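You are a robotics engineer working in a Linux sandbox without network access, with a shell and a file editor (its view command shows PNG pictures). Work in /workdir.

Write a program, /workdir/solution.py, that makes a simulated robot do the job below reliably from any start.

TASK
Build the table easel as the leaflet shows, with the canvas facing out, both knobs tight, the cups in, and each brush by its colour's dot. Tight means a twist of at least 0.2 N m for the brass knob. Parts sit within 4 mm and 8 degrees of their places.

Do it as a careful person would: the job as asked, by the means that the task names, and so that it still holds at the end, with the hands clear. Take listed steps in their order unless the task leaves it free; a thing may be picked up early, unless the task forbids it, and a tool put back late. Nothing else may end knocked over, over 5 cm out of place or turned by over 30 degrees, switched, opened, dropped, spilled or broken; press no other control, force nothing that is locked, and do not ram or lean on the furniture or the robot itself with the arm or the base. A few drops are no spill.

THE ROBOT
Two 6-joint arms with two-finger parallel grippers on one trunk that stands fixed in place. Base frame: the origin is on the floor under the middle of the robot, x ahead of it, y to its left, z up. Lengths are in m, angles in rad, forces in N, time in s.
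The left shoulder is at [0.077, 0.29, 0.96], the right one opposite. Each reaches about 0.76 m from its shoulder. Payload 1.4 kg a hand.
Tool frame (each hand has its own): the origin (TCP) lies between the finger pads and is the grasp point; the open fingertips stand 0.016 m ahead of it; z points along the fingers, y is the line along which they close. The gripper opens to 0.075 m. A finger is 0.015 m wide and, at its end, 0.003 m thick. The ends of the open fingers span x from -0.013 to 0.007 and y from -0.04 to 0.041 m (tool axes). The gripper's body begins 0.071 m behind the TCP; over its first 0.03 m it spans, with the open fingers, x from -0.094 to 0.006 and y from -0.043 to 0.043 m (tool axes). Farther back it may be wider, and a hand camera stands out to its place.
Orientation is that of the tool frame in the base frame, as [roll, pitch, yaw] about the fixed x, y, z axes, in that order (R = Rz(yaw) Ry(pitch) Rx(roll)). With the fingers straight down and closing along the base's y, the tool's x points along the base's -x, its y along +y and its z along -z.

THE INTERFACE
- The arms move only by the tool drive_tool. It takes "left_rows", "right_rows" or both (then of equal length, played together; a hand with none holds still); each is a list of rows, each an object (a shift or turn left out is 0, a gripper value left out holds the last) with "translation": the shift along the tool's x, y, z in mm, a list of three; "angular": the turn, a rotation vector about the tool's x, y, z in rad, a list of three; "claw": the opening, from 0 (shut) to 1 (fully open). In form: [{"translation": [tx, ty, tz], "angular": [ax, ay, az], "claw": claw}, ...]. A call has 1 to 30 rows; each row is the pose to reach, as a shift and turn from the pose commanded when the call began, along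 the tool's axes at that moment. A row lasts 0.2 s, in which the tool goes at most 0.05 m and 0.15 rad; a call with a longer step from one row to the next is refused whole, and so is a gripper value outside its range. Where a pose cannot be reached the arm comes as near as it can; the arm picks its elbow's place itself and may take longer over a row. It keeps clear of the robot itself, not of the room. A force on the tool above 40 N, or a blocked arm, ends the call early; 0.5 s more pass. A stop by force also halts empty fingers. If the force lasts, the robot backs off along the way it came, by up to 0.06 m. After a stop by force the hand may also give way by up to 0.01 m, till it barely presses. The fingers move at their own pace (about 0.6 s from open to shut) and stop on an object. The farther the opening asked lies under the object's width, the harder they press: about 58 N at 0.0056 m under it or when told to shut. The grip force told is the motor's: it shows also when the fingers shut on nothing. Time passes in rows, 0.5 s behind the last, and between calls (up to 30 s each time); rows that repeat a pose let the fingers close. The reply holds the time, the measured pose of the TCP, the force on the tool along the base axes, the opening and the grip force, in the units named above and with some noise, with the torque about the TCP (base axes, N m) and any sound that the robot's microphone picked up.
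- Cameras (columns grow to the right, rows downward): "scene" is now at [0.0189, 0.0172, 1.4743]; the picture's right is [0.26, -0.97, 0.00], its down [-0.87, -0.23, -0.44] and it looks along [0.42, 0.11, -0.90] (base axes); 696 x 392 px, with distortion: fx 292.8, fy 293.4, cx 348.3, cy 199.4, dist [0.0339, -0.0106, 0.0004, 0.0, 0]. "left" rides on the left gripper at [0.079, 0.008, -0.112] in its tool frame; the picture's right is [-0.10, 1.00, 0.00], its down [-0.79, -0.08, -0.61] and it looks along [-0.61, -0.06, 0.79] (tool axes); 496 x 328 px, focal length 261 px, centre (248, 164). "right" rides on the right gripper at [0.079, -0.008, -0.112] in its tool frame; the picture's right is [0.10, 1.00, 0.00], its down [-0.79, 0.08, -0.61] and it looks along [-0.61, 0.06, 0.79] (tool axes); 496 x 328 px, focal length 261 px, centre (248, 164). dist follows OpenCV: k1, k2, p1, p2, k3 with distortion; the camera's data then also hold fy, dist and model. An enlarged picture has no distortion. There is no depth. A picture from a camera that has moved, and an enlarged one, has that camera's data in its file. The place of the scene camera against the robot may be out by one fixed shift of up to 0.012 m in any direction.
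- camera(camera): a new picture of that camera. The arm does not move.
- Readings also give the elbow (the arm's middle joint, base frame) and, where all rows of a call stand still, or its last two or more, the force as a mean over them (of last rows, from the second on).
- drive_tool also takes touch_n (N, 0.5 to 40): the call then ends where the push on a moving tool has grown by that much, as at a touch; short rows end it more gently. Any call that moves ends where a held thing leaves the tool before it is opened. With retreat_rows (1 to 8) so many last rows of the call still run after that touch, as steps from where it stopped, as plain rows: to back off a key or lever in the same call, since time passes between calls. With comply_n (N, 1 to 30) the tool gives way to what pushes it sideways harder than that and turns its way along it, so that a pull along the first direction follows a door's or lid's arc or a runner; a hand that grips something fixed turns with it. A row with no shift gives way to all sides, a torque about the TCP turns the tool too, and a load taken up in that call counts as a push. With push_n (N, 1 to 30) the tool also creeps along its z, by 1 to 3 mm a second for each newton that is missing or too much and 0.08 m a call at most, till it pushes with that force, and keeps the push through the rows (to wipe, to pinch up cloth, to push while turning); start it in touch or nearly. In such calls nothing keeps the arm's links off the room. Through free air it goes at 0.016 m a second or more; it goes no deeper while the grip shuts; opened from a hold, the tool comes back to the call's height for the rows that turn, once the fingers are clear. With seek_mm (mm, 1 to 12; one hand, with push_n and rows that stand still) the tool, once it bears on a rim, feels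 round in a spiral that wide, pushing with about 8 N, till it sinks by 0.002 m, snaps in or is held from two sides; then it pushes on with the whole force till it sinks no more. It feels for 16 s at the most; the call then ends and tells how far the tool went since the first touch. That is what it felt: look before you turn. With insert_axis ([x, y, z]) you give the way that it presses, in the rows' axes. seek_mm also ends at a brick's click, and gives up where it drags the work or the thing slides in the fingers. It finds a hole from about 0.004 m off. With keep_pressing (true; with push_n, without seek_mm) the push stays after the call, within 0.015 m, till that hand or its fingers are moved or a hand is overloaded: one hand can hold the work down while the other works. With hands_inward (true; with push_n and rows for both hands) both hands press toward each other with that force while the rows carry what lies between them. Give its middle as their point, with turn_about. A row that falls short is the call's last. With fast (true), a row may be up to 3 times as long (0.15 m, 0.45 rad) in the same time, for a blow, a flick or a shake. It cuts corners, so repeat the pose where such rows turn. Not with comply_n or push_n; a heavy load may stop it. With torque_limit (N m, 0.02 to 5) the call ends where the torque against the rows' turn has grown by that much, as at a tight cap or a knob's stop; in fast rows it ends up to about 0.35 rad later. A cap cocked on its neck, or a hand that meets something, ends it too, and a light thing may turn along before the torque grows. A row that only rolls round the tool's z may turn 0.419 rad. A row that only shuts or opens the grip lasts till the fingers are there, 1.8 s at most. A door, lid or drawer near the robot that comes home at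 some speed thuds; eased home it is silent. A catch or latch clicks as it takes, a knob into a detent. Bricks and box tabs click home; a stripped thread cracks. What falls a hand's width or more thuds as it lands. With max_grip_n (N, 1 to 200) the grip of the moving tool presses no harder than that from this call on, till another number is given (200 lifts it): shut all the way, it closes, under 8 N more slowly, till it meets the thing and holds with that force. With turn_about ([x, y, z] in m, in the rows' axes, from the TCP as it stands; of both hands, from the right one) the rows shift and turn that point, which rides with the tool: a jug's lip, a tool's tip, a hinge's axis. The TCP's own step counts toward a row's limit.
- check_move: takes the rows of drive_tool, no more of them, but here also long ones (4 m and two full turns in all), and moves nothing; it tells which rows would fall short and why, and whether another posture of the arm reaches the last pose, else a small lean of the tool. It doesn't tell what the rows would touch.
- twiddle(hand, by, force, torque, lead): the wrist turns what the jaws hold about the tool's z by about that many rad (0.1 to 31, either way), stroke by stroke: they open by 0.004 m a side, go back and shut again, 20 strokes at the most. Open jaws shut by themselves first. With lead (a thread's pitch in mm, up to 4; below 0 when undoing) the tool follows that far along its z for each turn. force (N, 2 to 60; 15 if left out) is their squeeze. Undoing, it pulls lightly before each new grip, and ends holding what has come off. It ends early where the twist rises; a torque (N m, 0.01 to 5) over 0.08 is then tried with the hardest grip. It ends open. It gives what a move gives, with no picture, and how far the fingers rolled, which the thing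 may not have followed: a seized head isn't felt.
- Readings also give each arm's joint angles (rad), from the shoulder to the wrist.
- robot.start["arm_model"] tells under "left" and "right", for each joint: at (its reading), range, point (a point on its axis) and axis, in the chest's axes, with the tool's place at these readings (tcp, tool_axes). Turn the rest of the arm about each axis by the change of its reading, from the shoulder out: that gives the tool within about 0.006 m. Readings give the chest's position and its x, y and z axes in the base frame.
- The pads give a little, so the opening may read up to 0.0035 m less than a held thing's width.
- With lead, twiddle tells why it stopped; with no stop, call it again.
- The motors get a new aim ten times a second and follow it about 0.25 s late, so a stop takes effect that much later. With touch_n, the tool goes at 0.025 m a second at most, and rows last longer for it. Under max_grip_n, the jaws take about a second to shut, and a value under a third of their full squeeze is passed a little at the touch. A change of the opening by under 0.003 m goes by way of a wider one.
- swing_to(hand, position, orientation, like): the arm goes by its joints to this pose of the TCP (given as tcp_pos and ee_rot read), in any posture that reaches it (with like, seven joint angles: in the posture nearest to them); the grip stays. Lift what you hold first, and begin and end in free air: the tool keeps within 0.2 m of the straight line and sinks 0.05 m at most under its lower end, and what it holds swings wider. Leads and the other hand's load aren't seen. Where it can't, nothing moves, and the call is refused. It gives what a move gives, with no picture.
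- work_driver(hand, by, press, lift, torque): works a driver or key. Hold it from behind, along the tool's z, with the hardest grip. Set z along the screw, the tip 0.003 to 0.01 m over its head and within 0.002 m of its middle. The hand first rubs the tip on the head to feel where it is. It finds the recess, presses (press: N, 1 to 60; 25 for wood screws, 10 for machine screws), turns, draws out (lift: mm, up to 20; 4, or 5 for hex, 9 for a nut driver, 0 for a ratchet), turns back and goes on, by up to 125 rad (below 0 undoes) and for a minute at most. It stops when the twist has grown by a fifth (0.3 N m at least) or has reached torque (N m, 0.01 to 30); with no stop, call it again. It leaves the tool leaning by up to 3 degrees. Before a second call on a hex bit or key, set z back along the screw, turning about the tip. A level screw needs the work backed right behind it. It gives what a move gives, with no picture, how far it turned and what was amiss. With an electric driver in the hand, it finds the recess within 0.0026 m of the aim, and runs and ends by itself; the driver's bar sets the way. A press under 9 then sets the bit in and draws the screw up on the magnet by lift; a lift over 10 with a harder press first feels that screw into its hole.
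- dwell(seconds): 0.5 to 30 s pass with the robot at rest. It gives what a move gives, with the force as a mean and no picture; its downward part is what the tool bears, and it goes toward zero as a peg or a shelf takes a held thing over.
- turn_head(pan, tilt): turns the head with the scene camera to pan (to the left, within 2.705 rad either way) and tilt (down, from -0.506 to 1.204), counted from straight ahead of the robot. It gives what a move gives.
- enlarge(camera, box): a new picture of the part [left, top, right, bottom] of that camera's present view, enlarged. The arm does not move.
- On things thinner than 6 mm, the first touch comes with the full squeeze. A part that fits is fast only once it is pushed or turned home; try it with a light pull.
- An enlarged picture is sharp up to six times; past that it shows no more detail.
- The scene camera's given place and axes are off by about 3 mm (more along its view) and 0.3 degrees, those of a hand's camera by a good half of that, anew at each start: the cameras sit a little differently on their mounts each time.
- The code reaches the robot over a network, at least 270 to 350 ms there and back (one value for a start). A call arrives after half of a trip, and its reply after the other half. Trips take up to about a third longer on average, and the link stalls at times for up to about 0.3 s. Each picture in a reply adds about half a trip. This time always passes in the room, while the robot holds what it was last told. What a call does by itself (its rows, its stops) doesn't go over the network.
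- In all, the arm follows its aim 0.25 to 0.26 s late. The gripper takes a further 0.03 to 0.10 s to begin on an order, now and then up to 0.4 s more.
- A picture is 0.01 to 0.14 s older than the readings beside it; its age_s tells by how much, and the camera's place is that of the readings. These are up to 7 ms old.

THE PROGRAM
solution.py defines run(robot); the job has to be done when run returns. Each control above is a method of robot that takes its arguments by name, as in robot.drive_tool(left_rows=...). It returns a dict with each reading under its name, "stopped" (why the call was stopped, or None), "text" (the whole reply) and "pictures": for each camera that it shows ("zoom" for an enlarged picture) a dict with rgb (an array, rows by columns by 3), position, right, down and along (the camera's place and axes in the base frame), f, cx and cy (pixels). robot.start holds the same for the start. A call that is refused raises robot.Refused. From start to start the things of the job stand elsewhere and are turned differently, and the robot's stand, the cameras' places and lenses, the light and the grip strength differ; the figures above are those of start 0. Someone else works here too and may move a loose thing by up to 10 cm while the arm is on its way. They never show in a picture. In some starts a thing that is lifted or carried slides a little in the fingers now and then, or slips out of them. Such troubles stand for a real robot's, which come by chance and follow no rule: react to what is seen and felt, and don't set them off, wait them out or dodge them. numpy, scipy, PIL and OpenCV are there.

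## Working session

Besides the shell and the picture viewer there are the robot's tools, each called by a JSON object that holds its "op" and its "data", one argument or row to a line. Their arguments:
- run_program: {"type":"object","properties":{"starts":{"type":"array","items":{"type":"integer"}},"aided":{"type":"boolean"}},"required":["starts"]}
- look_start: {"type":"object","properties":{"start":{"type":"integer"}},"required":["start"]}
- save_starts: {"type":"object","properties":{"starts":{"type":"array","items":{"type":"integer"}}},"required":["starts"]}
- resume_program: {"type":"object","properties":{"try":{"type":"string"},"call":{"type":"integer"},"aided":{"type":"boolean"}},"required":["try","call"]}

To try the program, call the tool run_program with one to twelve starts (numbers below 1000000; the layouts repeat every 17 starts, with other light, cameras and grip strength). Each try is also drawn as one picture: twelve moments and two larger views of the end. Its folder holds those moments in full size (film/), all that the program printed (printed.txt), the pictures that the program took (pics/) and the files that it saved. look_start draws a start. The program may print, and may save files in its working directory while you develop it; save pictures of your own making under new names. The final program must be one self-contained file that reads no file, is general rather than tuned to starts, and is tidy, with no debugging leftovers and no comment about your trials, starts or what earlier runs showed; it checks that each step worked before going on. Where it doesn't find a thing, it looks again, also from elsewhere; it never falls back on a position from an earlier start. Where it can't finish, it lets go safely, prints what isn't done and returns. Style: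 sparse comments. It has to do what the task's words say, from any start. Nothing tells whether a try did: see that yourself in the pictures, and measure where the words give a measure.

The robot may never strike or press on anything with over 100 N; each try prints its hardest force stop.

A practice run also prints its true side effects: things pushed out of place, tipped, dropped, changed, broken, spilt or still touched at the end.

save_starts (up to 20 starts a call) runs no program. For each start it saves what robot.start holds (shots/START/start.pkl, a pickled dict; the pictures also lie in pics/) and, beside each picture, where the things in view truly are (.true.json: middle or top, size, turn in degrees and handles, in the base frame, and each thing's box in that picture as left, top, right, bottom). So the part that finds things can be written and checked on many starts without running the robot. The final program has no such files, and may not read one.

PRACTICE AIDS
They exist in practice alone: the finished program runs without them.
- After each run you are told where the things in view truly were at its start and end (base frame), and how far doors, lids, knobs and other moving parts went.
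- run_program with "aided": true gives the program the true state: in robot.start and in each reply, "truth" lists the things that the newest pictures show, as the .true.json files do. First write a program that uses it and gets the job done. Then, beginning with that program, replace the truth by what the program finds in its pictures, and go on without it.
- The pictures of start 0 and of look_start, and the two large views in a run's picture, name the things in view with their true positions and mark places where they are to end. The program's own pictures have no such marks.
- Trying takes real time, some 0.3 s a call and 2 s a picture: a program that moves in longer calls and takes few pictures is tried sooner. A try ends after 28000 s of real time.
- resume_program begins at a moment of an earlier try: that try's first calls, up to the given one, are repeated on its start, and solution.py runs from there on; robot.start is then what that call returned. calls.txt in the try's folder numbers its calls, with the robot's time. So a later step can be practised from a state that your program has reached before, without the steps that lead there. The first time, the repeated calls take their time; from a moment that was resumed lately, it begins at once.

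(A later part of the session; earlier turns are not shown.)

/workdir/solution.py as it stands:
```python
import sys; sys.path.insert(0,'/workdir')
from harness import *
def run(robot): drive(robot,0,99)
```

```bash
cd /workdir && cat src/h_plan.py
```

```text
from g_world import *  #dev


# ---------------------------------------------------------------- grasps and paths

class Grasp:
    """The tool's pose on a part. Point lies between the pads; their tips end dip below it and at most deep past it (mm)."""

    def __init__(self, point, yaw, tilt, width, cost=0.0, dip=99, frame=np.eye(4), deep=14):
        R = tool_axes(yaw * DEG, tilt * DEG)
        beyond = np.clip((dip - 5.7 * abs(R[2, 0])) / max(-R[2, 2], 0.01), 3, deep)
        self.G = at_mm(*point) @ frame @ pose(R=R) @ at_mm(z=beyond - 16)
        self.width, self.cost = width * MM, cost


def bar_grasps(kind):
    """Across the bar; leaning to the front, where that keeps the hand's camera clear of the uprights."""
    (front, _, bottom), (back, _, top) = SHAPES[kind].low / MM, SHAPES[kind].high / MM
    top = min(top, 11.8)
    leans = {'brace': (0, 8, 12, 16, 20, 24), 'ledge': (0, 8, 12, 16, 20), 'clamp': (0, 9), 'rail': (0, 10, 18)}[kind]
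    spots = (-30, -15, 0, 10, 20, 30, 40) + (87,) * (kind == 'brace')
    for lean, yaw, tilt, y, shallow in itertools.product(leans, (90, -90), range(-60, 61, 5), spots, (0, 3.3)):
        frame = spin(EY, -lean)
        width = frame[:3, 0] @ [back - front, 0, top - bottom]
        point = np.array([back, y, top]) - frame[:3, 0] * width / 2 + frame[:3, 2] * (shallow - 5 * (lean == 0))
        cost = (lean / 20) ** 2 + min(y / 60, 1) ** 2 + (tilt / 80) ** 2 + shallow / (2.5 if lean else 6)
        yield Grasp(point, yaw, tilt, width, cost, 6.5, frame)


def grasps(kind):
    product = itertools.product
    if kind in BARS:
        return list(bar_grasps(kind))
    if kind == 'base':
        return [Grasp((-30, y, 19), 0, tilt, 38, ((tilt - 65) / 20) ** 2, 12) for y, tilt in product(POSTS, range(30, 66, 5))]
    if kind == 'upright':
        return [Grasp((0, 0, z), yaw, tilt, 14 if yaw else 20, min(abs(tilt - 50) / 60, 1) ** 2 + z / 400 + (deep < 14), deep=deep)
                for z, yaw, tilt, deep in product((180, 165, 150, 130, 110), (0, 90), range(-130, 131, 10), (14, 4.5))]
    if kind == 'canvas':
        return [Grasp((0, y, 89), yaw, tilt, 12.9, (y / 60) ** 2)
                for y, yaw, tilt in product(range(-40, 41, 10), (90, -90), range(-60, 61, 5))]
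    if kind == 'peg':
        return [Grasp((0, 0, z), 0, tilt, 14, ((tilt - 40) / 60) ** 2 + ((z + 10) / 6) ** 2, 5, spin(EY, -90))
                for z, tilt in product((-10, -12, -14, -16), range(-20, 61, 5))]
    if kind == 'cup':
        return [Grasp((0, 0, z), 0, tilt, 30, (tilt / 120) ** 2 + abs(z - 32) / 30, dip, deep=9)
                for (z, dip), tilt in product(((32, 8), (20, 12), (10, 8)), range(-140, 141, 5))]
    if kind == 'knob':
        return [Grasp((0, 0, 9.5), 0, tilt, 25.8, ((tilt - 50) / 30) ** 2, 7) for tilt in range(-40, 66, 5)]
    return [Grasp((0, 0, z), 0, tilt, 14, min(abs(tilt - 30) / 60, 1) ** 2 + z / 60 + (deep < 14), deep=deep)
            for z, tilt, deep in product((52, 60, 76), range(-130, 131, 10), (14, 4.5))]


def twins(kind):
    """The turns that leave a part looking the same."""
    count = {'peg': 8, 'upright': 2, 'brace': 2, 'rail': 2}.get(kind, 24 if kind in ROUND else 1)
    return np.array([spin(EZ, 360 * k / count) for k in range(count)])


class Seat:
    """A part's place. short(d) is its pose d mm before it is home; it engages at depth and is guided from snug on."""

    def __init__(self, short, depth, forces=(), wiggle=0.0, cost=0.0, snug=999):
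        self.short, self.depth, self.forces, self.wiggle, self.cost, self.snug = short, depth, forces, wiggle, cost, snug
        self.caught, self.start, self.stop = max(depth - 6.5, 3.2), depth + 16, 0

    def stretch(self, start, stop, cost=0.0):
        """The same seat, for a grasp that takes the part along a stretch of its way only."""
        seat = copy.copy(self)
        seat.start, seat.stop, seat.cost = start, stop, self.cost + cost
        return seat

    def way(self):
        marks = [self.start, *np.linspace(min(self.depth, self.start), self.stop, int(self.depth / 17) + 2)]
        return np.array([self.short(d) for d in marks])

    def axis(self):
        return unit(self.short(0)[:3, 3] - self.short(1)[:3, 3])

    def left(self, thing):
        """How many mm the part still has to go."""
        return float((self.short(0)[:3, 3] - thing.T[:3, 3]) @ self.axis()) / MM

    def twin(self, thing):
        """Of the turns that leave the part looking the same, the one that it has here."""
        return max(twins(thing.kind), key=lambda turn: ((self.short(0) @ turn)[:3, :3] * thing.T[:3, :3]).sum())

    def has(self, thing, left=3.0, aside=3.2, degrees=6.5):
        """Whether the part is in, with no more than so much left to go."""
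        T = self.short(self.left(thing)) @ self.twin(thing)
        turn = angle(T[:3, 2], thing.T[:3, 2]) if thing.kind in ROUND else norm(gap(thing.T, T)[3:])
        return -4 < self.left(thing) < left and norm(thing.T[:3, 3] - T[:3, 3]) < aside * MM and turn < degrees * DEG

    def engages(self, thing):
        return bool(self.forces) and self.has(thing, self.caught, 7, 15)


def lying(T, cost=0.0):
    return Seat(lambda d: shifted(T, EZ * d * MM), 16, cost=cost)


def as_found(thing):
    """The canvas may also be taken at a slant: the closing fingers then tip it forward in its rack."""
    T, leans = thing.T, (0, 5, 9, 13, 17, 21) if thing.kind == 'canvas' and thing.T[2, 2] > 0.9 else (0,)
    return [lying(turned_about(T, apply(T, EZ * 0.089), -T[:3, 1] * lean * DEG), (lean / 15) ** 2) for lean in leans]


class Transfer:
    """Finds the cheapest chain of grasps that takes a part from the first of some stations to the second,
    if need be by way of the others. A station is a list of seats. Clearances are worked out only when they matter."""

    def __init__(self, planner, thing, stations):
        self.planner, self.thing = planner, thing
        self.obstacles = planner.obstacles(planner.arms[0], thing)
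        self.holds = list(itertools.product(planner.arms, grasps(thing.kind)))
        self.prices = np.array([g.cost for _, g in self.holds])
        self.tools = np.array([g.G for _, g in self.holds])
        for failed in planner.mishaps:
            alike = (self.tools[:, :3, :3] * failed.grasp.G[:3, :3]).sum((1, 2)) > 2.95
            self.prices += np.array([arm is failed.arm for arm, _ in self.holds]) * (0.2 + 0.4 * alike)
        self.tips = np.array([apply(g.G, np.vstack([f.points + EY * k * g.width / 2 for k, f in FINGERS.items()]))
                              for _, g in self.holds])
        self.variants, self.costs, self.rated = [], [], {}
        self.least = np.zeros((0, len(self.holds)))
        self.extend(stations)

    def extend(self, stations):
        turns = twins(self.thing.kind)
        for seats in stations:
            ways = np.concatenate([seat.way() @ turns[:, None] for seat in seats])
            floor = min(apply(ways[0, -1], self.thing.shape.points)[:, 2].min(), self.planner.kit[2, 3])
            above = (self.tips @ ways[:, -1, 2, :3].T).min(1) + ways[:, -1, 2, 3] > floor - MM
            costs = np.full(above.shape, np.inf)
            for arm in self.planner.arms:
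                h, j = np.nonzero(above & np.array([[a is arm] for a, _ in self.holds]))
                far = norm(ways[0, -1, :3, 3] - arm.chain.shoulder)
                costs[h, j] = self.planner.strain(arm, ways[j] @ self.tools[h, None]) + far
            self.variants.append(list(itertools.product(seats, turns)))
            self.costs.append(costs + [seat.cost for seat, _ in self.variants[-1]])
        self.least = np.array([costs.min(1) for costs in self.costs])

    def rate(self, station, hold):
        """Adds the cost of clearance to a hold's best variant at a station. False if that was done before."""
        j = self.costs[station][hold].argmin()
        if (station, hold, j) in self.rated:
            return False
        (arm, grasp), (seat, turn) = self.holds[hold], self.variants[station][j]
        if clearance([(PALM, grasp.G), (CAMERAS[arm.side], grasp.G)], [(self.thing.shape, np.eye(4))], 0.01) < 4 * MM:
            rating = (np.inf,)
        elif seat.forces:
            rating = (self.planner.crowding(arm, seat.way()[::-1] @ turn @ grasp.G, grasp.width + 5 * MM, self.obstacles),)
        else:
            rating = self.planner.way_out(arm, seat.short(0) @ turn @ grasp.G, grasp.width, self.obstacles)
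        self.rated[station, hold, j] = rating
        self.costs[station][hold, j] += rating[0] - 0.1
        self.least[station, hold] = self.costs[station][hold].min()
        return True

    def leg(self, a, b):
        while True:
            totals = self.least[a] + self.least[b] + self.prices
            hold = totals.argmin()
            if totals[hold] == np.inf:
                return None
            if not (self.rate(b, hold) or self.rate(a, hold)):
                break
        i, j = (self.costs[station][hold].argmin() for station in (a, b))
        (arm, grasp), (start, turn), (seat, twin) = self.holds[hold], self.variants[a][i], self.variants[b][j]
        return SimpleNamespace(cost=totals[hold], thing=self.thing, arm=arm, grasp=grasp, approach=self.rated[a, hold, i][1:],
                               turn=inv(self.thing.T) @ start.short(0) @ turn, seat=seat, twin=twin)

    def detour(self, limit):
        """The first leg of the cheapest chain with the fewest stops, none of whose legs costs over the limit."""
        best = (2 * limit, None)
        for tries in range(60 * (len(self.least) > 2)):
            onward = [(self.least + self.least[1] + self.prices).min(1)]
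            while len(onward) < (5 if onward[-1][0] == np.inf else 2):
                by_hold = (self.least[2:] + onward[-1][2:, None]).min(0)
                onward.append((self.least + by_hold + self.prices).min(1))
            if onward[-1][0] + 0.1 * tries >= best[0]:
                break
            chain = [0]
            for rest in onward[-2::-1]:
                chain.append(2 + ((self.least[2:] + self.least[chain[-1]] + self.prices).min(1) + rest[2:]).argmin())
            legs = [self.leg(a, b) for a, b in zip(chain, chain[1:] + [1])]
            if all(leg and leg.cost < limit for leg in legs):
                best = min(best, (sum(leg.cost for leg in legs), legs[0]), key=lambda option: option[0])
                note('  detour', tries, chain, np.array([leg.cost for leg in legs]), len(self.rated))  #dev
        return best[1]


class Planner(World):
    MARGIN = 0.022

    def obstacles(self, arm, but=None):
        other = self.other(arm)
        return ([(s, self.kit) for s in [TABLE, LEAFLET, MAT] + PROPS + RACKS] + [(TRUNK, arm.mount)]
                + [(t.shape, t.T) for t in self.known() if t.arm is not arm and t is not but]
                + other.body(other.q, other.width)[:6 * (but is None)])

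    def room(self, arm, q, width, obstacles, enough, load=()):
        """The clearance of fingers and load, or that of the rest of the arm less a margin."""
        body = arm.body(q, width)
        near = clearance(body[4:] + [(s, body[2][1] @ T) for s, T in load], obstacles, enough)
        if body[2][1][0, 3] - arm.mount[0, 3] < 0.4:  # the robot guards its trunk by the readings
            near = clearance(arm.body(q - arm.q + arm.angles, width), [(TRUNK, arm.mount)], near + 4 * MM) - 4 * MM
        return clearance(body[:4], obstacles, near + 4 * MM) - 4 * MM

    def escape(self, arm, q, room):
        """The shortest straight way out of a tight place, as joint angles."""
        H, here, best = arm.tool(q), room(q), [q]
        ways = [-H[:3, 2], EZ, -self.kit[:3, 0]]
        ways += [unit(a + b) for a, b in itertools.combinations(ways, 2)] + [EY, -EY]
        paths, most = [[q] for _ in ways], here + 3 * MM
        for distance in np.arange(0.01, 0.3 * (here < 0.012), 0.01):
            for k in [k for k, path in enumerate(paths) if path]:
                q = arm.joints(shifted(H, ways[k] * distance))
                free = room(q)
                paths[k] = paths[k] + [q] if arm.slack(q) > 0.02 and free > min(here - 0.5 * MM, 0.6 * here) else None
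                if paths[k] and free > most:
                    best, most = paths[k], free
            if most > self.MARGIN:
                break
        return best

    def route(self, arm, ends, room):
        """A free path in joint space, by two trees that grow toward each other."""
        rng = self.rng
        tools = [arm.tool(q) for q in ends]
        rooms = [room(q) - 2 * MM for q in ends]

        def length(step):
            return norm(step[:3]) + 0.18 * norm(step[3:])

        def advance(a, b):
            done = s = 0.0
            while done < 1:
                q = a + (b - a) * s
                need = min(self.MARGIN, *(r + 0.12 * length(gap(arm.tool(q), H)) for r, H in zip(rooms, tools)))
                spare = room(q) - min(need, max(need * care, 5 * MM))
                if spare < 0:
                    break
                done, s = s, min(1.0, s + (spare + 0.012) / max(length(arm.chain.jacobian(q) @ (b - a)), 1e-6))
            return done

        def grow(tree, target):
            branch = min(tree, key=lambda path: norm(path[-1] - target))
            done = advance(branch[-1], target)
            if done > 0.1:
                tree.append(branch + [branch[-1] + (target - branch[-1]) * (done if done == 1 else 0.8 * done)])
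            return done

        def cut_short(path):
            if len(path) < 3:
                return path
            last = next((k for k in range(len(path) - 1, 1, -1) if advance(path[0], path[k]) == 1), 1)
            return [path[0]] + cut_short(path[last:])

        care = 1.0
        if advance(*ends) == 1:
            return list(ends)
        trees = [[[q]] for q in ends]
        for k in range(1500):
            tree, other, care = trees[k % 2], trees[1 - k % 2], min(1, 120 / (k + 1))
            q = tree[rng.integers(len(tree))][-1]
            H = shifted(arm.tool(q + (other[0][0] - q) * rng.uniform() ** 2), EZ * 0.25 * rng.uniform(0.2, 1) ** 2)
            scatter = min(0.03 * k, 1.5) * rng.uniform()
            target = arm.joints(nudged(H, rng.normal(size=6) * np.repeat([0.08, 0.4], 3) * scatter))
            if arm.slack(target) > 0.06 and grow(tree, target) > 0.1 and grow(other, tree[-1][-1]) == 1:
                note('  route', k)  #dev
                return cut_short(trees[0][-1] + trees[1][-1][-2::-1])
        raise Setback('no free way for the %s arm' % arm.name)

    def travel(self, arm, H, jaws=None):
        """Takes the tool to a pose through free air, slowly where things are near."""
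        obstacles, load = self.obstacles(arm), [(arm.held.shape, arm.held.place)] if arm.held else []
        arm.trim = np.zeros(3)

        def room(q, width=max(jaws or 0, arm.width)):
            return self.room(arm, q, width, obstacles, 0.05, load)

        out = self.escape(arm, arm.q, lambda q: room(q, arm.width))
        arm.glide([arm.tool(q) for q in out[1:]], 0.015)
        home = self.escape(arm, arm.joints(H), room)
        path = self.route(arm, (arm.q, home[-1]), room) + home[-2::-1]
        fine = np.vstack([np.linspace(a, b, int(np.abs(b - a).max() / 0.01) + 2) for a, b in zip(path, path[1:])])
        poses = [arm.tool(q) for q in fine]
        steps = np.array([gap(B, A) for A, B in zip(poses, poses[1:])])
        care = self.MARGIN / np.clip([room(q) for q in fine[::5]], self.MARGIN / 3, self.MARGIN)
        time = np.max([np.linalg.norm(steps[:, :3], axis=1) / 0.04, np.linalg.norm(steps[:, 3:], axis=1) / 0.12,
                       np.abs(np.diff(fine, axis=0)).max(1) / 0.14], axis=0)
        time = (time * care.repeat(5)[:len(time)]).cumsum()
        count = math.ceil(time[-1]) + 2
        pace = np.minimum(np.minimum(np.arange(count), np.arange(count)[::-1]) + 1, 3).cumsum()
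        marks = np.searchsorted(time, pace[:-1] / pace[-1] * time[-1])
        arm.glide([poses[k] for k in marks] + [H], 0.048, jaws)
        off = gap(arm.aim, arm.reading)
        if norm(off[:3]) > 15 * MM or norm(off[3:]) > 0.06:
            note('travel OFF', off / MM)  #dev
            arm.anchor(arm.reading)
            raise Setback('the %s arm did not get there' % arm.name)

    def park(self, arm):
        if not arm.parked:
            self.travel(arm, self.parking(arm))
            arm.anchor(arm.aim)
            arm.parked = True

    def parking(self, arm):
        return arm.mount @ pose([0.2, 0.58 * arm.side, 1.03], tool_axes(arm.side * 1.1, 0.4))

    def view_from_hand(self, arm, targets, busy=(), unlike=None, distances=(0.22, 0.27, 0.34), dips=(20, 30, 40, 50, 65)):
        """Brings a free hand's camera to where it sees the points, from another side than unlike does."""
        targets = np.atleast_2d(targets)
        middle, options = targets.mean(0), []
        first = unit((self.head.camera[:3, 3] if unlike is None else unlike) - middle)
        for yaw, dip, roll, distance in itertools.product(range(0, 360, 15), dips, (0, 25, -25), distances):
            along = rot(EZ * yaw * DEG) @ rot(EY * dip * DEG) @ rot(EX * roll * DEG)
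            C = pose(middle - along[:, 0] * distance, along[:, [1, 2, 0]]) @ spin(EX, -14)
            H = C @ inv(arm.lens)
            cost = 4 * distance + abs(roll) / 100 + 3 * max(0, 0.9 - angle(-along[:, 0], first))
            options.append((cost + norm(H[:3, 3] - arm.H[:3, 3]), H, C[:3, 3]))
        joints = arm.joints(np.array([H for _, H, _ in options]))
        obstacles = self.obstacles(arm) + list(busy)
        blockers = self.blockers(arm)[0] + [(s, T, 5 * MM) for s, T in busy]
        for k in sorted(np.flatnonzero(arm.slack(joints) > 0.1), key=lambda k: options[k][0]):
            _, H, eye = options[k]
            X = targets + unit(eye - targets) * 0.02
            if unhidden(eye, X, blockers).all() and self.room(arm, joints[k], OPENING, obstacles, 0.04) > 0.03:
                self.travel(arm, H, OPENING)
                return True
        return False

    def strain(self, arm, poses):
        """A cost for being near the ends of the arm's reach, over the last axis of an array of poses."""
        q = arm.joints(poses)
        slack = arm.slack(q).min(-1)
        cost = 2 * np.maximum(0, 1 - slack / 0.18) ** 2 + 0.08 * (q[..., 4:] ** 2).sum(-1).mean(-1)
        return np.where(slack > 0.025, cost, np.inf)

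    def crowding(self, arm, poses, width, obstacles, forced=False):
        least = 8 * MM
        for q in arm.joints(np.array(poses)):
            least = self.room(arm, q, width, obstacles, least)
            if least < 0.5 * MM and not forced:
                return np.inf
        return 1.5 * (1 - least / (8 * MM)) ** 2

    def way_out(self, arm, H, width, obstacles, forced=False):
        """The cost, opening and offset with which the open hand best comes to or leaves a pose."""
        best, back = (np.inf, None, None), -H[:3, 2]
        for extra, cost in ((16, 0.0), (10, 0.15), (6, 0.5)):
            jaws = min(width + extra * MM, OPENING)
            here = self.crowding(arm, [H], jaws, obstacles, forced)
            for k, way in enumerate((back, unit(back + EZ), EZ)):
                poses = np.array([shifted(H, way * d) for d in (0, 0.012, 0.025, 0.04)])
                total = cost + 0.05 * k + min(self.strain(arm, poses), 3 if forced else np.inf)
                if total + here < best[0]:
                    later = self.crowding(arm, poses[1:], jaws, obstacles, forced)
                    total += max(here, later) + 0.3 * later
                    best = min(best, (total, jaws, way * 0.04), key=lambda option: option[0])
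        return best

    def stages(self, thing):
        """Free places where the part could be put down: on the mat, and for a bar across the base."""
        obstacles = [(s, T) for s, T in self.obstacles(self.arms[0], thing) if s not in (MAT, TABLE)]
        spots = list(itertools.product(range(-160, 60, 15), range(-400, 401, 25), range(0, 360, 15)))
        usual, others = RESTS.get(thing.kind, ([], []))
        seats = []
        for x, turn in itertools.product((-34, -40, -46) * (thing.kind in BARS), (0, 180)):
            T = self.base.T @ at_mm(x, 0, BASE_TOP) @ spin(EZ, turn) @ resting(thing.kind, usual[0])
            if clearance([(thing.shape, T)], [(t.shape, t.T) for t in self.known()[1:] if t is not thing], 0.01) > 7 * MM:
                seats.append([lying(T)])
        for degrees in others + usual[:1] * (thing.kind not in SLOTS):
            rest, count = resting(thing.kind, degrees), len(seats) + 250
            for x, y, yaw in np.random.default_rng(0).permutation(spots):
                T = at_mm(x, y) @ spin(EZ, yaw) @ rest
                if len(seats) < count and MAT.outside(apply(T, thing.shape.points)[:, :2], 2).max() < -8 * MM:
                    room = clearance([(thing.shape, self.kit @ T)], obstacles, 0.04)
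                    if room > 0.014:
                        seats.append([lying(self.kit @ T, (1 - room / 0.04) ** 2)])
        return seats

    def plan(self, things, seats):
        """The next move of one of the parts: into a seat, or else to where it can be grasped better."""
        transfers = [Transfer(self, thing, [as_found(thing), seats]) for thing in things]
        best = min(filter(None, (transfer.leg(0, 1) for transfer in transfers)), key=lambda leg: leg.cost, default=None)
        if best is None or best.cost > 5:
            for transfer in transfers:
                transfer.extend(self.stages(transfer.thing))
                first = transfer.detour(best.cost - 1 if best else np.inf)
                if first:
                    return first
        if best is None:
            raise Setback('no grasp serves')
        return best
```

```bash
cd /workdir && cat ed.py tmp/L.sh stub.py build.py summ.py && python summ.py 21 && grep -n "stroke\|SWEEP\|SETBACK\|stopped" runs/021_start23/log.txt | tail -70
```

```text
def sub(f,a,b,n=1):
    import glob
    f=glob.glob(f'/workdir/src/{f}*.py')[0] if len(f)<3 else f
    s=open(f).read(); assert a in s,(f,a); assert n!=1 or s.count(a)==1,('many',f,a); open(f,'w').write(s.replace(a,b))
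def cut(f,a,b,new):
    import glob
    f=glob.glob(f'/workdir/src/{f}*.py')[0] if len(f)<3 else f
    s=open(f).read(); i=s.index(a); j=s.index(b,i+1) if b else len(s); open(f,'w').write(s[:i]+new+s[j:])
L () 
{ 
    awk -v a=$2 -v b=$3 '{n=substr($1,2)+0; if(n>=a&&n<=b) print}' runs/$1/log.txt | cut -c1-${4:-150}
}
import sys
a=sys.argv[1:]
open('/workdir/solution.py','w').write(f"import sys; sys.path.insert(0,'/workdir')\nfrom harness import *\ndef run(robot): drive(robot,{','.join(a)})\n")
"""python build.py [out]: the self-contained program"""
import glob,re,sys
text=''.join(open(f).read().rstrip('\n')+'\n' for f in sorted(glob.glob('/workdir/src/[a-z]_*.py')))
text='\n'.join(l for l in text.split('\n') if not l.rstrip().endswith('#dev'))
text=re.sub(r'\n{4,}','\n\n\n',text)
compile(text,'solution','exec'); assert 'note(' not in text and 'keep_view' not in text
open(sys.argv[1] if len(sys.argv)>1 else '/workdir/solution.py','w').write(text); print(text.count('\n'),'lines')
"""per step: plans and insertion tries"""
import sys,glob,re
for d in sorted(glob.glob(f'/workdir/runs/{int(sys.argv[1]):03d}_*')):
    out=[]
    for l in open(d+'/log.txt'):
        w=l.split()
        if len(w)<2: continue
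        if w[1]=='STEP': out.append(f' {w[2]}:')
        elif w[1]=='PLAN': out.append(w[2][0]+f'{float(w[3]):.1f}'+{'STAGE':'>','0':''}.get(w[-1],'~'))
        elif w[1]=='in?': out.append('+' if w[2]=='True' else 'x')
        elif w[1]=='stroke': out.append('' if float(w[7])<.12 else f'[{w[7]}]')
        elif w[1]=='stopped': out.append('S')
        elif w[1] in('SETBACK','CRASH','AMISS','GAVE'): out.append(f'({w[0]} {" ".join(w[1:])[-28:]})')
        elif 'orient FAILED' in l: out.append('O')
    print(d[-11:],''.join(out),w[0])
021_start18  0: 1:r1.3+ 2:r1.2+ 3:l2.4+ 4:r2.5>r3.6+ 5:r2.4>r2.0+ 6:l2.6+ 7:r1.6+ 8:l2.4>r1.6+ 9:l0.9+ 10:r1.7+ 11:[0.80]S(#553 ight the fingers came off it)[0.51][0.58] 12:r2.3(#581  knob it is not where it was)r2.4OOO+O 13:S[0.27]S[0.27] 14:r1.0+ 15:r1.0S(#776 rt by 0.003 m and 0.017 rad)) 16:r2.0+ 17:r1.9+ 18:r1.6+ 19:r1.5+ 20:(#910 AMISS clamp)(#910 AMISS knob) #912
021_start19  0: 1:r1.4+ 2:r1.4+ 3:l2.4>l3.8+ 4:r2.3+ 5:r2.2+ 6:l3.5+ 7:r4.3+ 8:l2.6>l2.5(#417 e arm reaches the last pose))l3.1(#436 e arm reaches the last pose))l3.7+ 9:l1.7+ 10:r1.5+ 11:S[0.27]S[0.27] 12:r1.5+ 13:S[0.27]S[0.27] 14:r1.2+ 15:r1.2+ 16:r2.2+ 17:r2.1(#896 h it is not seen in the hand) 18:r1.8+ 19:r1.8+ 20: #965
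021_start22  0: 1:r1.3+ 2:r1.3+ 3:l2.8+ 4:r2.5>r4.4+ 5:r4.3~+r1.2(#251 t peg it is not where it was)l1.4+l1.6(#285 t peg it is not where it was) 6:l2.6+ 7:r1.7+ 8:l1.3+ 9:l1.2+ 10:r1.7+ 11:[0.43][0.43] 12:r1.5+ 13:S[0.27]S[0.27] 14:r1.2x+ 15:r1.8>r1.6(#798 e arm reaches the last pose))l1.6(#810 t cup it is not where it was)r2.0(#822 e arm reaches the last pose))l2.3(#830 t cup it is not where it was)r2.5(#858 p it is not seen in the hand)l2.2(#868 t cup it is not where it was)r2.7(#881 e arm reaches the last pose))(#881 GAVE UP right cup) #883
021_start23  0: 1:l1.3+ 2:l1.3+ 3:l2.0+ 4:r3.1>l4.5~+l1.1+ 5:r2.7>r5.1~+l1.1+ 6:l1.8+ 7:r1.5+ 8:l1.6+ 9:l0.9+ 10:r1.7+ 11:[0.49]S[0.27] 12:l2.1+(#599 K right knob it did not stay) 13:[0.43]S(#703 ight the fingers came off it)[0.47]S(#723 ight the fingers came off it)S(#738 ight the fingers came off it)S(#753 ight the fingers came off it)S(#770 ight the fingers came off it)S(#784 ight the fingers came off it)S(#800 ight the fingers came off it)[0.55]S(#823 ight the fingers came off it)(#823 GAVE UP right knob tight) #828
711:#488  stroke 1 True now -84 twist 0.04 T [-0.3 0.3 0.9] w 24.10 58.80 height 5.81
713:#492  stroke 2 True now -84 twist -0.06 T [-0.8 0.7 -0.1] w 24.80 59.10 height 5.44
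717:#497  stroke 3 True now -84 twist 0.00 T [0.1 0.5 0.5] w 24.10 59.20 height 4.84
719:#501  stroke 4 True now -84 twist -0.01 T [-0.6 0.1 0.4] w 24.80 59.20 height 4.47
721:#505  stroke 5 True now -84 twist -0.02 T [-1.2 0.0 0.3] w 24.40 58.90 height 4.10
726:#511  stroke 6 True now -84 twist 0.02 T [0.8 0.3 0.7] w 24.40 59.20 height 3.56
728:#515  stroke 7 True now -84 twist -0.02 T [0.3 0.2 0.3] w 24.80 59.00 height 3.19
730:#519  stroke 8 True now -84 twist 0.01 T [-0.3 0.5 0.6] w 24.10 59.20 height 2.82
734:#524  stroke 9 True now -84 twist 0.02 T [0.1 0.5 0.7] w 24.80 58.60 height 2.41
736:#528  stroke 10 True now -84 twist 0.01 T [-1.0 0.1 0.6] w 24.40 59.00 height 2.04
738:#532  stroke 11 True now -84 twist 0.02 T [0.4 0.4 0.7] w 24.80 58.60 height 1.67
742:#537  stroke 12 True now -84 twist 0.04 T [-0.8 -0.1 0.9] w 24.40 59.10 height 1.30
744:#541  stroke 13 True now -84 twist 0.00 T [0.3 0.1 0.5] w 24.40 58.70 height 0.93
746:#545  stroke 14 True now -84 twist -0.04 T [0.0 0.5 0.1] w 24.80 59.30 height 0.56
750:#550  stroke 15 True now -84 twist 0.06 T [0.6 1.4 1.1] w 24.10 58.90 height 0.23
752:#554  stroke 16 True now -84 twist 0.49 T [-0.2 0.7 5.4] w 24.80 59.60 height -0.00
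756:#559 stopped stopped in row 11 (left hand): the torque grew by the amount asked; the commanded pose is now the measured one
757:#560  stroke 17 True now -7 twist 0.27 T [0.3 -0.5 -0.7] w 24.80 59.20 height -0.00
815:#599 SETBACK right knob it did not stay
827:#612 SWEEP left [7.1 0.0 -7.1] -91 42
836:#621  stroke 0 True now -91 twist 0.04 T [0.5 -0.6 0.9] w 24.80 59.40 height 5.82
838:#625  stroke 1 True now -91 twist -0.02 T [-0.4 -0.4 0.3] w 24.10 58.80 height 5.45
840:#629  stroke 2 True now -91 twist 0.05 T [0.3 -0.7 1.0] w 24.80 58.70 height 5.08
847:#636  stroke 3 True now -91 twist 0.06 T [0.8 -0.8 1.1] w 24.10 59.40 height 5.45
849:#640  stroke 4 True now -91 twist 0.05 T [-0.7 0.0 1.0] w 24.80 59.40 height 5.08
851:#644  stroke 5 True now -91 twist 0.05 T [-0.6 -0.3 1.0] w 24.40 58.50 height 4.71
856:#649  stroke 6 True now -91 twist 0.05 T [-0.4 -0.7 1.0] w 24.40 58.50 height 4.15
858:#653  stroke 7 True now -91 twist 0.00 T [0.9 0.4 0.5] w 24.80 58.20 height 3.78
860:#657  stroke 8 True now -91 twist 0.02 T [0.8 0.0 0.7] w 24.10 58.90 height 3.41
865:#662  stroke 9 True now -91 twist 0.02 T [-0.3 -0.5 0.7] w 24.80 59.20 height 2.88
867:#666  stroke 10 True now -91 twist 0.08 T [-1.1 0.0 1.3] w 24.40 59.00 height 2.51
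869:#670  stroke 11 True now -91 twist 0.08 T [-1.0 0.0 1.3] w 24.40 59.50 height 2.14
874:#675  stroke 12 True now -91 twist 0.06 T [-1.1 -0.2 1.1] w 24.80 58.80 height 1.78
876:#679  stroke 13 True now -91 twist 0.02 T [-1.1 -0.3 0.7] w 24.10 59.20 height 1.41
878:#683  stroke 14 True now -91 twist 0.06 T [0.0 -0.3 1.1] w 24.80 58.60 height 1.04
884:#689  stroke 15 True now -91 twist 0.05 T [0.5 -0.3 1.0] w 24.40 59.10 height 0.69
886:#693  stroke 16 True now -91 twist 0.43 T [0.5 -0.1 4.8] w 24.80 58.70 height 0.32
891:#698 stopped stopped in row 15 (left hand): the held thing left the tool; the commanded pose is now the measured one
892:#699  stroke 17 True now -42 twist -0.04 T [-0.5 -0.3 0.1] w 0.00 45.00 height 0.10
898:#703 SETBACK right knob tight the fingers came off it
903:#704 SWEEP left [7.1 0.0 -7.1] -91 42
916:#713  stroke 0 True now -91 twist 0.47 T [0.4 1.4 5.2] w 24.80 58.90 height -0.06
924:#718 stopped stopped in row 17 (left hand): the held thing left the tool; the commanded pose is now the measured one
925:#719  stroke 1 True now -63 twist -0.06 T [-0.4 0.1 -0.1] w 0.00 45.00 height -0.08
932:#723 SETBACK right knob tight the fingers came off it
938:#724 SWEEP left [7.1 0.0 -7.1] -91 42
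948:#733 stopped stopped in row 19 (left hand): the held thing left the tool; the commanded pose is now the measured one
949:#734  stroke 0 True now -77 twist -0.05 T [-0.1 0.1 0.0] w 0.00 45.60 height -0.00
953:#738 SETBACK right knob tight the fingers came off it
957:#739 SWEEP left [7.1 0.0 -7.1] -91 42
965:#747 stopped stopped in row 17 (left hand): the held thing left the tool; the commanded pose is now the measured one
966:#748  stroke 0 True now -49 twist -0.04 T [-0.3 0.5 0.1] w 0.00 45.60 height 0.40
974:#753 SETBACK right knob tight the fingers came off it
980:#754 SWEEP left [7.1 0.0 -7.1] -91 42
996:#764 stopped stopped in row 16 (left hand): the held thing left the tool; the commanded pose is now the measured one
997:#765  stroke 0 True now -49 twist -0.15 T [-0.1 -0.8 -1.0] w 0.00 45.60 height 0.20
1004:#770 SETBACK right knob tight the fingers came off it
1010:#771 SWEEP left [7.1 0.0 -7.1] -91 42
1019:#779 stopped stopped in row 16 (left hand): the held thing left the tool; the commanded pose is now the measured one
1020:#780  stroke 0 True now -49 twist -0.09 T [-0.2 0.2 -0.4] w 0.00 45.20 height 0.25
1026:#784 SETBACK right knob tight the fingers came off it
1031:#785 SWEEP left [7.1 0.0 -7.1] -91 42
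1046:#795 stopped stopped in row 16 (left hand): the held thing left the tool; the commanded pose is now the measured one
1047:#796  stroke 0 True now -56 twist -0.09 T [0.1 0.3 -0.4] w 0.00 45.50 height -0.46
1052:#800 SETBACK right knob tight the fingers came off it
1056:#801 SWEEP left [7.1 0.0 -7.1] -91 42
1069:#811  stroke 0 True now -91 twist 0.55 T [0.5 -0.7 6.0] w 24.80 58.70 height -0.65
1075:#817 stopped stopped in row 16 (left hand): the held thing left the tool; the commanded pose is now the measured one
1076:#818  stroke 1 True now -49 twist -0.05 T [0.3 -0.7 0.0] w 0.00 45.40 height -1.09
1081:#823 SETBACK right knob tight the fingers came off it
```

```bash
cd /workdir && cat src/a_geom.py src/d_models.py && cat mock.py
```

```text
import contextlib
import copy
import itertools
import math
from types import SimpleNamespace

import cv2
import numpy as np
from scipy.linalg import block_diag
from scipy.spatial import ConvexHull
from devlog import note, keep_view, check  #dev

MM, DEG = 1e-3, math.pi / 180
EX, EY, EZ = np.eye(3)


# ---------------------------------------------------------------- geometry

def unit(v):
    v = np.asarray(v, float)
    return v / np.maximum(np.linalg.norm(v, axis=-1, keepdims=True), 1e-12)


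def norm(v):
    return float(np.linalg.norm(v))


def rot(v):
    return cv2.Rodrigues(np.asarray(v, float))[0]


def rotvec(R):
    v = np.array([R[2, 1] - R[1, 2], R[0, 2] - R[2, 0], R[1, 0] - R[0, 1]]) / 2
    s, c = norm(v), (np.trace(R) - 1) / 2
    if s < 1e-6 and c < 0:
        return math.pi * unit(max((R + np.eye(3)).T, key=norm))
    return v * (math.atan2(s, c) / s if s > 1e-12 else 1.0)


def pose(p=(0, 0, 0), R=None):
    T = np.eye(4)
    T[:3, 3] = p
    if R is not None:
        T[:3, :3] = R
    return T


def at_mm(x=0.0, y=0.0, z=0.0, R=None):
    return pose(np.array([x, y, z]) * MM, R)


def inv(T):
    return pose(-T[:3, :3].T @ T[:3, 3], T[:3, :3].T)


def apply(T, X):
    return np.asarray(X, float) @ T[:3, :3].T + T[:3, 3]


def shifted(T, d):
    return pose(T[:3, 3] + d, T[:3, :3])


def nudged(T, d):
    """T shifted by d[:3] and turned about its own origin by d[3:], in outer axes."""
    return pose(T[:3, 3] + d[:3], rot(d[3:]) @ T[:3, :3])


def gap(A, B):
    """The nudge that takes B to A."""
    return np.concatenate([A[:3, 3] - B[:3, 3], rotvec(A[:3, :3] @ B[:3, :3].T)])


def turned_about(T, point, v):
    R = rot(v)
    return pose(point + R @ (T[:3, 3] - point), R @ T[:3, :3])


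def skew(v):
    return np.array([[0, -v[2], v[1]], [v[2], 0, -v[0]], [-v[1], v[0], 0.0]])


def lever(arm):
    """What a nudge at one point does at another, arm away."""
    M = np.eye(6)
    M[:3, 3:] = -skew(arm)
    return M


def spread(shift, turn):
    """The covariance of a nudge, from its deviations in mm and rad."""
    return np.diag(np.concatenate([np.ones(3) * shift * MM, np.ones(3) * turn]) ** 2)


def spin(axis, degrees):
    return pose(R=rot(axis * degrees * DEG))


def heading(v):
    return math.atan2(v[1], v[0])


def wrap(a):
    return (a + math.pi) % (2 * math.pi) - math.pi


def angle(a, b):
    return math.atan2(norm(np.cross(a, b)), float(np.dot(a, b)))


def swing(a, b):
    """The least turn that takes direction a to direction b."""
    axis = np.cross(a, b)
    if norm(axis) < 1e-9:
        axis = np.cross(a, EX if abs(a[0]) < 0.9 else EY)
    return rot(unit(axis) * angle(a, b))


def tool_axes(yaw, tilt=0.0, roll=0.0):
    """Fingers down, their tips leant by tilt toward the heading yaw."""
    return rot(EZ * yaw) @ rot(EX * roll) @ rot(EY * -tilt) @ np.diag([-1.0, 1.0, -1.0])


def from_rpy(r):
    return rot(EZ * r[2]) @ rot(EY * r[1]) @ rot(EX * r[0])


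def to_rpy(R):
    return [math.atan2(R[2, 1], R[2, 2]), -math.asin(np.clip(R[2, 0], -1, 1)), math.atan2(R[1, 0], R[0, 0])]
from c_shape import *  #dev


# ---------------------------------------------------------------- the kit and the robot
# The easel's frame: origin on the mat between the mortises, x to the back, y to the left.
# Every part is drawn as it sits in the finished easel; the peg points along its own z.

POSTS = (70, -70)
BASE_TOP = 27.8
CUP_HOLES = [(-92.7, y) for y in (30, -30)]
BRUSH_HOLES = [(-92.7, y) for y in (118, 80, -80, -118)]
DOT_X = -107.4
PEG_HOLE, SHOULDER, RAIL_TOP, THREAD, STUD_TIP = 53, 205, 214.8, 5.8, 228
MORTISE_DEPTH, WELL_DEPTH, LEDGE_AT = 22.8, 19.8, 60
MAT_THICK, REST_HEIGHT = 8.7, 10
TIGHT = 0.27  # N m, with a margin over the 0.2 asked for
BRUSH_COLOURS = ('red', 'yellow', 'green', 'blue')
ROUND = ('cup', 'knob', 'peg', *BRUSH_COLOURS)
BARS = ('brace', 'ledge', 'clamp', 'rail')
WEIGHTS = {'upright': 0.4, 'brace': 0.4, 'ledge': 0.7, 'clamp': 0.6, 'rail': 0.3, 'canvas': 0.6, 'knob': 0.4, 'cup': 0.3}


def base_shape():
    s = Shape().box((-114.7, -70.7), span(270), (0, BASE_TOP), 'wood').box((25.3, 50.1), span(102), (0, 19.3))
    for y in POSTS:
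        s.box((-70.7, 54.8), span(38, y), (0, BASE_TOP), 'wood').slot(0, y, BASE_TOP, 14.2, 20.3)
    for x, y in CUP_HOLES:
        s.ring((x, y, BASE_TOP), 15.5)
    for x, y in BRUSH_HOLES:
        s.ring((x, y, BASE_TOP), 7.4).ring((DOT_X, y, BASE_TOP + 0.3), 4.4)
    return s.done()


def fence_shape():
    s = Shape()
    for k in (-1, 1):
        s.box((-123.3, -115.9), span(29.6, 70 * k), (0, 11.4)).box((-109.5, -75), span(7.6, 139.6 * k), (0, 11.4))
    return s.done()


def rests_shape():
    s = Shape()
    for x, y in itertools.product((-70, 10), (190, 260, 330, 390)):
        s.box(span(7.8, x), span(27.8, y), (0, REST_HEIGHT))
    return s.done()


def bar_shape(xs, length, paint, lip=None):
    s = Shape().box(xs, span(length), (0, 11.8), paint)
    if lip:
        s.box((xs[0], xs[0] + 5), span(length), lip, paint)
    for y in POSTS:
        s.slot(0, y, 11.8, 15.7, 21.7).slot(0, y, 0, 15.7, 21.7, -1)
    return s.done()


def rail_shape():
    s = Shape().box(span(27.7), span(179.7), (0, 9.8), 'walnut')
    for y in POSTS:
        s.ring((0, y, 9.8), 8.5).ring((0, y, 9.8), 5.6)
    return s.done()


def upright_shape():
    levels = ((5.3, 8.3, 0), (6.9, 9.9, 3), (6.9, 9.9, 195), (3.2, 6.2, SHOULDER))
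    s = Shape().hull([(i * x, j * y, z) for x, y, z in levels for i in (-1, 1) for j in (-1, 1)], 'wood')
    s.lathe([(2.9, SHOULDER), (2.9, 223), (0.7, STUD_TIP)], rims=())
    return s.ring((-7, 0, PEG_HOLE), 3.1, -EX).ring((7, 0, PEG_HOLE), 3.1, EX).done()


def peg_shape():
    head = [p for z in (-19.4, 0) for p in circle(8, 0.5) * 7 / math.cos(math.pi / 8) + EZ * z]
    s = Shape().hull(head).lathe([(2.9, 0), (2.9, 25), (1.5, 28)], 'walnut', rims=())
    for n, z in itertools.product(circle(8), (-15, -10, -5)):
        s.spot((7 * n + EZ * z) * MM, n, 'walnut')
    return s.done()


def cup_shape():
    s = Shape().lathe([(14.2, 0), (15, 2), (15, 40)], 'white').ring((0, 0, 40), 11.8)
    for p in circle(16):
        s.spot((13.4 * p + EZ * 40) * MM, EZ, 'white')
    return s.done()


def knob_shape():
    s = Shape().lathe([(12.9, 5), (12.9, 13), (12, 14)], rims=(0, 2)).lathe([(8, 0), (8, 5)], rims=(0,))
    for p in circle(16):
        s.spot((8 * p + EZ * 14) * MM, EZ, 'brass')
        s.spot((10.5 * p + EZ * 5) * MM, -EZ, 'brass')
        s.spot((12.9 * p + EZ * 9) * MM, p, 'brass')
    return s.ring((0, 0, 14), 3.2).ring((0, 0, 0), 3.2, -EZ).done()


def brush_shape(colour):
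    s = Shape().lathe([(5.5, 0), (6.9, 3), (6.9, 66)], colour, rims=(0,))
    return s.lathe([(7.2, 66), (7.2, 88)], rims=(0,)).lathe([(7.55, 88), (7.55, 106)]).done()


def canvas_shape():
    s = Shape().box(span(12.9), span(159.2), (0, 99.5))
    for y, z in itertools.product((-10, 0, 10), (20, 35, 50, 65, 80)):
        s.spot(np.array([-6.45, y, z]) * MM, -EX, 'pink')
        s.spot(np.array([6.45, y, z]) * MM, EX, 'white')
    for y in range(-70, 71, 20):
        s.spot(np.array([0, y, 99.5]) * MM, EZ, 'white')
    return s.done()


SHAPES = {
    'base': base_shape(), 'upright': upright_shape(), 'peg': peg_shape(), 'cup': cup_shape(), 'knob': knob_shape(),
    'canvas': canvas_shape(), 'rail': rail_shape(), 'brace': bar_shape(span(31.8), 189.6, 'wood'),
    'ledge': bar_shape((-27.8, 15.8), 209.6, 'teal', (11.8, 23.6)),
    'clamp': bar_shape((-30, 15.8), 183.8, 'pink', (-6.8, 0)),
    **{colour: brush_shape(colour) for colour in BRUSH_COLOURS}}
MAT = Shape(60).box((-179.8, 119.3), span(838.8), (-MAT_THICK, 0)).done()
PROPS = [fence_shape(), rests_shape()]
RACKS = [Shape().box((-19.7, 89.8), span(39.8, -190), (0, 19.6)).done(),
         Shape().box((-9.9, 20.1), (-409.6, -235), (0, 17.7)).done(),
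         Shape().box((64.5, 72.2), span(69.6, -325), (0, 14.4)).box((87.8, 95.5), span(69.6, -325), (0, 14.4)).done()]
TABLE = Shape(2000).block((-260, 600), (-700, 1200), (-60, -MAT_THICK)).done()
LEAFLET = Shape(100).block((135, 250), (-60, 520), (0, 240)).done()
TRUNK = (Shape(100).block((-100, 163), span(880), (600, 858)).rod((-30, 0, 858), (-30, 0, 1550), 70)
         .rod((65, 300, 858), (65, 300, 1000), 55).rod((65, -300, 858), (65, -300, 1000), 55).done())


def finger_shape(side):
    s = Shape(5)
    levels = [(16, -5.5, 5.5, 0, 2), (-12, -30.5, 6, 0, 7.5), (-57, -70, 6, 2.5, 28)]
    for pair in zip(levels, levels[1:]):
        s.hull([(x, side * y, z) for z, *xs, y0, y1 in pair for x in xs for y in (y0, y1)])
    s.solid([(x, side * y, z) for x, z in ((-45, -30), (-94, -52), (-94, -70), (-45, -70)) for y in (2, 21)])
    return s.block((-45, 6) if side < 0 else (-94, -45), (side * 2, side * 36), (-72, -57)).block((-94, 6), (2 * side, 28 * side), (-70, -57)).done()


def camera_shape(side):
    lean = rot(EZ * 0.1 * side) @ rot(EY * -0.66)
    s = Shape(6).rod((-20, 2 * side, -120), (85, 8 * side, -122), 5, 4)
    s.solid(np.array(list(itertools.product((-12, 12), repeat=3))) @ lean.T + (87, 8.7 * side, -122))
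    return s.done()


OPENING = 0.075
FINGERS = {side: finger_shape(side) for side in (-1, 1)}
CAMERAS = {side: camera_shape(side) for side in (-1, 1)}
PALM = (Shape(12).block((-94, 6), span(86), (-91, -60)).block((-93, -70), span(26), (-110, -90))
        .rod((-44, 0, -90), (-44, 0, -190), 28.5).done())
WRIST = (Shape(12).rod((28, 0, -74), (92, 0, -74), 31).block((-15, 45), span(76), (-45, 20))
         .block((28, 72), span(60), (-74, -20)).done())
FOREARM = (Shape(30).block((0, 245), span(56), span(56, 58)).block((-30, 90), span(90), (-30, 85))
           .rod((245, -35, 60), (245, 35, 60), 31).done())
"""kinematic dry run without pictures: python mock.py layouts..."""
from harness import *
import traceback,io
WEIGHTS.update({k:0 for k in SHAPES}); Arm.FRICTION=Arm.FRICTION*0
class Mock:
    Refused=type('Refused',(Exception,),{})
    def __init__(s,n):
        s.start=pickle.load(open(f'/workdir/shots/{n}/start.pkl','rb')); s.n=0; s.t=0; s.pics=0; s.r={k:v for k,v in s.start.items() if k!='pictures'}; s.r['stopped']=None
        s.c={h:pose(s.r[h+'_tcp_pos'],from_rpy(s.r[h+'_ee_rot'])) for h in('left','right')}
    def rep(s):
        s.n+=1; s.t+=.9
        for h,T in s.c.items(): s.r[h+'_tcp_pos']=T[:3,3].copy(); s.r[h+'_ee_rot']=to_rpy(T[:3,:3])
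        return dict(s.r)
    def check_move(s,**kw):
        h=list(kw)[0][:-5]; a=s.job.arms[h=='right']; assert len(kw[h+'_rows'])<=30; s.n+=1; s.t+=.45
        for r in kw[h+'_rows']:
            q=a.chain.solve(s.c[h]@pose(np.array(r['translation'])*MM,rot(r['angular'])))
            if clearance(a.body(q,a.width),[(TRUNK,a.mount)],.01)<0: return {'text':'would fall short'}
        return {'text':''}
    def swing_to(s,hand,position,orientation,like=None): s.c[hand]=pose(position,from_rpy(orientation)); return s.rep()
    def turn_head(s,**k): return s.rep()
    dwell=turn_head
    def drive_tool(s,**kw):
        for a in s.job.arms:
            h=a.name; rows=kw.get(h+'_rows')
            if not rows: continue
            C=s.c[h]; s.t+=.2*len(rows); assert len(rows)<=30
            for r in rows:
                T=C@pose(np.array(r['translation'])*MM,rot(r['angular'])); d=gap(T,s.c[h]); s.c[h]=T
                assert norm(d[:3])<=.05 and norm(d[3:])<=.15,d
                if a.chain.slack(a.chain.solve(T))<-0.02: note('MOCK unreachable',a.chain.slack(a.chain.solve(T)))
                if 'claw' in r: s.r[h+'_gripper_width']=r['claw']*.075 or s.w; s.r[h+'_finger_force']=0 if r['claw'] else 44
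        return s.rep()
    def camera(s,camera,box=None):
        s.n+=1; s.t+=.5; s.pics+=1; p=dict(s.start['pictures'][camera]); p['dist']=None
        for a in s.job.arms:
            if a.name==camera: T=s.c[camera]@a.lens; p.update(position=T[:3,3],right=T[:3,0],down=T[:3,1],along=T[:3,2])
        return {'pictures':{camera:p,'zoom':p}}
    enlarge=camera
def truth(n):
    import json,glob
    out=[]
    for f in glob.glob(f'/workdir/shots/{n}/pics/*.true.json'):
        out+=[t for t in json.load(open(f))['things'] if not any(t['name']==u['name'] and norm(np.subtract(t['centre'],u['centre']))<.003 for u in out)]
    for t in out: t['centre']=list(np.add(t['centre'],[float(os.environ.get('DX',0))*MM,float(os.environ.get('DY',0))*MM,0]))
    return out
class MJ(Job):
    def find_kit(s,v):
        b=[t for t in s.tr if t['name']=='bottom brace'][0]['centre']; s.kit=pose([b[0]+.03,b[1]-.19,.749]); s.base.put(s.kit,spread(.1,.001)); return True
    def orient(s,*a,**k): return True
    def keep_up(s): s.head.picture(); return []
    def read_dots(s): return dict(zip(BRUSH_COLOURS,BRUSH_HOLES))
    def follow(s,t,*a,**k):
        p=getattr(s,'last',None)
        if p and t is p.thing and not t.arm and not t.fitted and norm(t.T[:3,3]-p.seat.short(0)[:3,3])<.02: t.place=p.seat.short(max(p.seat.stop-2,0))@p.twin
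        s.belief.cov*=0
        return True
    def seize(s,p): s.robot.w=p.grasp.width; s.last=None; r=Job.seize(s,p); s.last=p; s.out.append(f"{p.thing.kind[:3]}:{p.arm.name[0]}{p.cost:.1f}{'' if p.seat.forces else '>'}{'~'*bool(p.seat.stop)}"); return r
    def rub(s,p,m,*a,**k): return Job.rub(s,p,np.maximum(m,1),*a[:1])
    def relax(s,p,f): return Job.relax(s,p,0.)
    def widest_sweep(s,k): r=Job.widest_sweep(s,k); s.robot.w=.025; s.knob=k; s.out.append(f'turn:{r[0].name[0]}{r[2][0]}..{r[2][-1]}/{angle(r[1][:3,2],-EZ)/DEG:.0f}'); s.robot.r[r[0].name+'_torque']=[0,0,.33]; return r
    def find(s,thing,views,hints=()):
        for t in s.tr:
            k=KIND.get(t['name'],t['name'].split()[0])
            if k==thing.kind:
                s.tr.remove(t); R=(spin(EZ,t['yaw']+90)@spin(EY,t['tilt']))[:3,:3]; X=thing.shape.points@R.T
                T=pose(np.array(t['centre'])-(X.min(0)+X.max(0))/2,R); break
        else: T=s.kit@at_mm(-120,-395,0)
        thing.put(T,spread(.1,.001)); return True
def dry(n,verbose=False):
    r=Mock(n); j=r.job=MJ(r); j.tr=truth(n); f=io.StringIO(); devlog.HOOK.update(n=lambda:r.n,file=f); j.survey(); out=j.out=[]
    for name,action in j.steps():
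        t0=time.time()
        try:
            for _ in range(4):
                if action(): break
            else: raise Setback('loop')
            if time.time()-t0>12: out.append(f'({time.time()-t0:.0f}s)')
        except Setback as e:
            out.append(f'{name}:FAIL {e}({time.time()-t0:.0f}s)')
            if verbose: traceback.print_exc()
            break
    else: j.withdraw()
    print(n,j.kit[:2,3],*out,f'calls {r.n} pics {r.pics} t {r.t:.0f}')
    L=[l for l in f.getvalue().splitlines() if ('route' in l and int(l.split()[-1])>120) or any(k in l for k in('MOCK','NO WAY','OFF')+(('PLAN','route') if verbose else ()))]
    if L: print('\n'.join(L[:60 if verbose else 4]))
if __name__=='__main__':
    for n in sys.argv[1:]: dry(int(n),len(sys.argv)==2)
```

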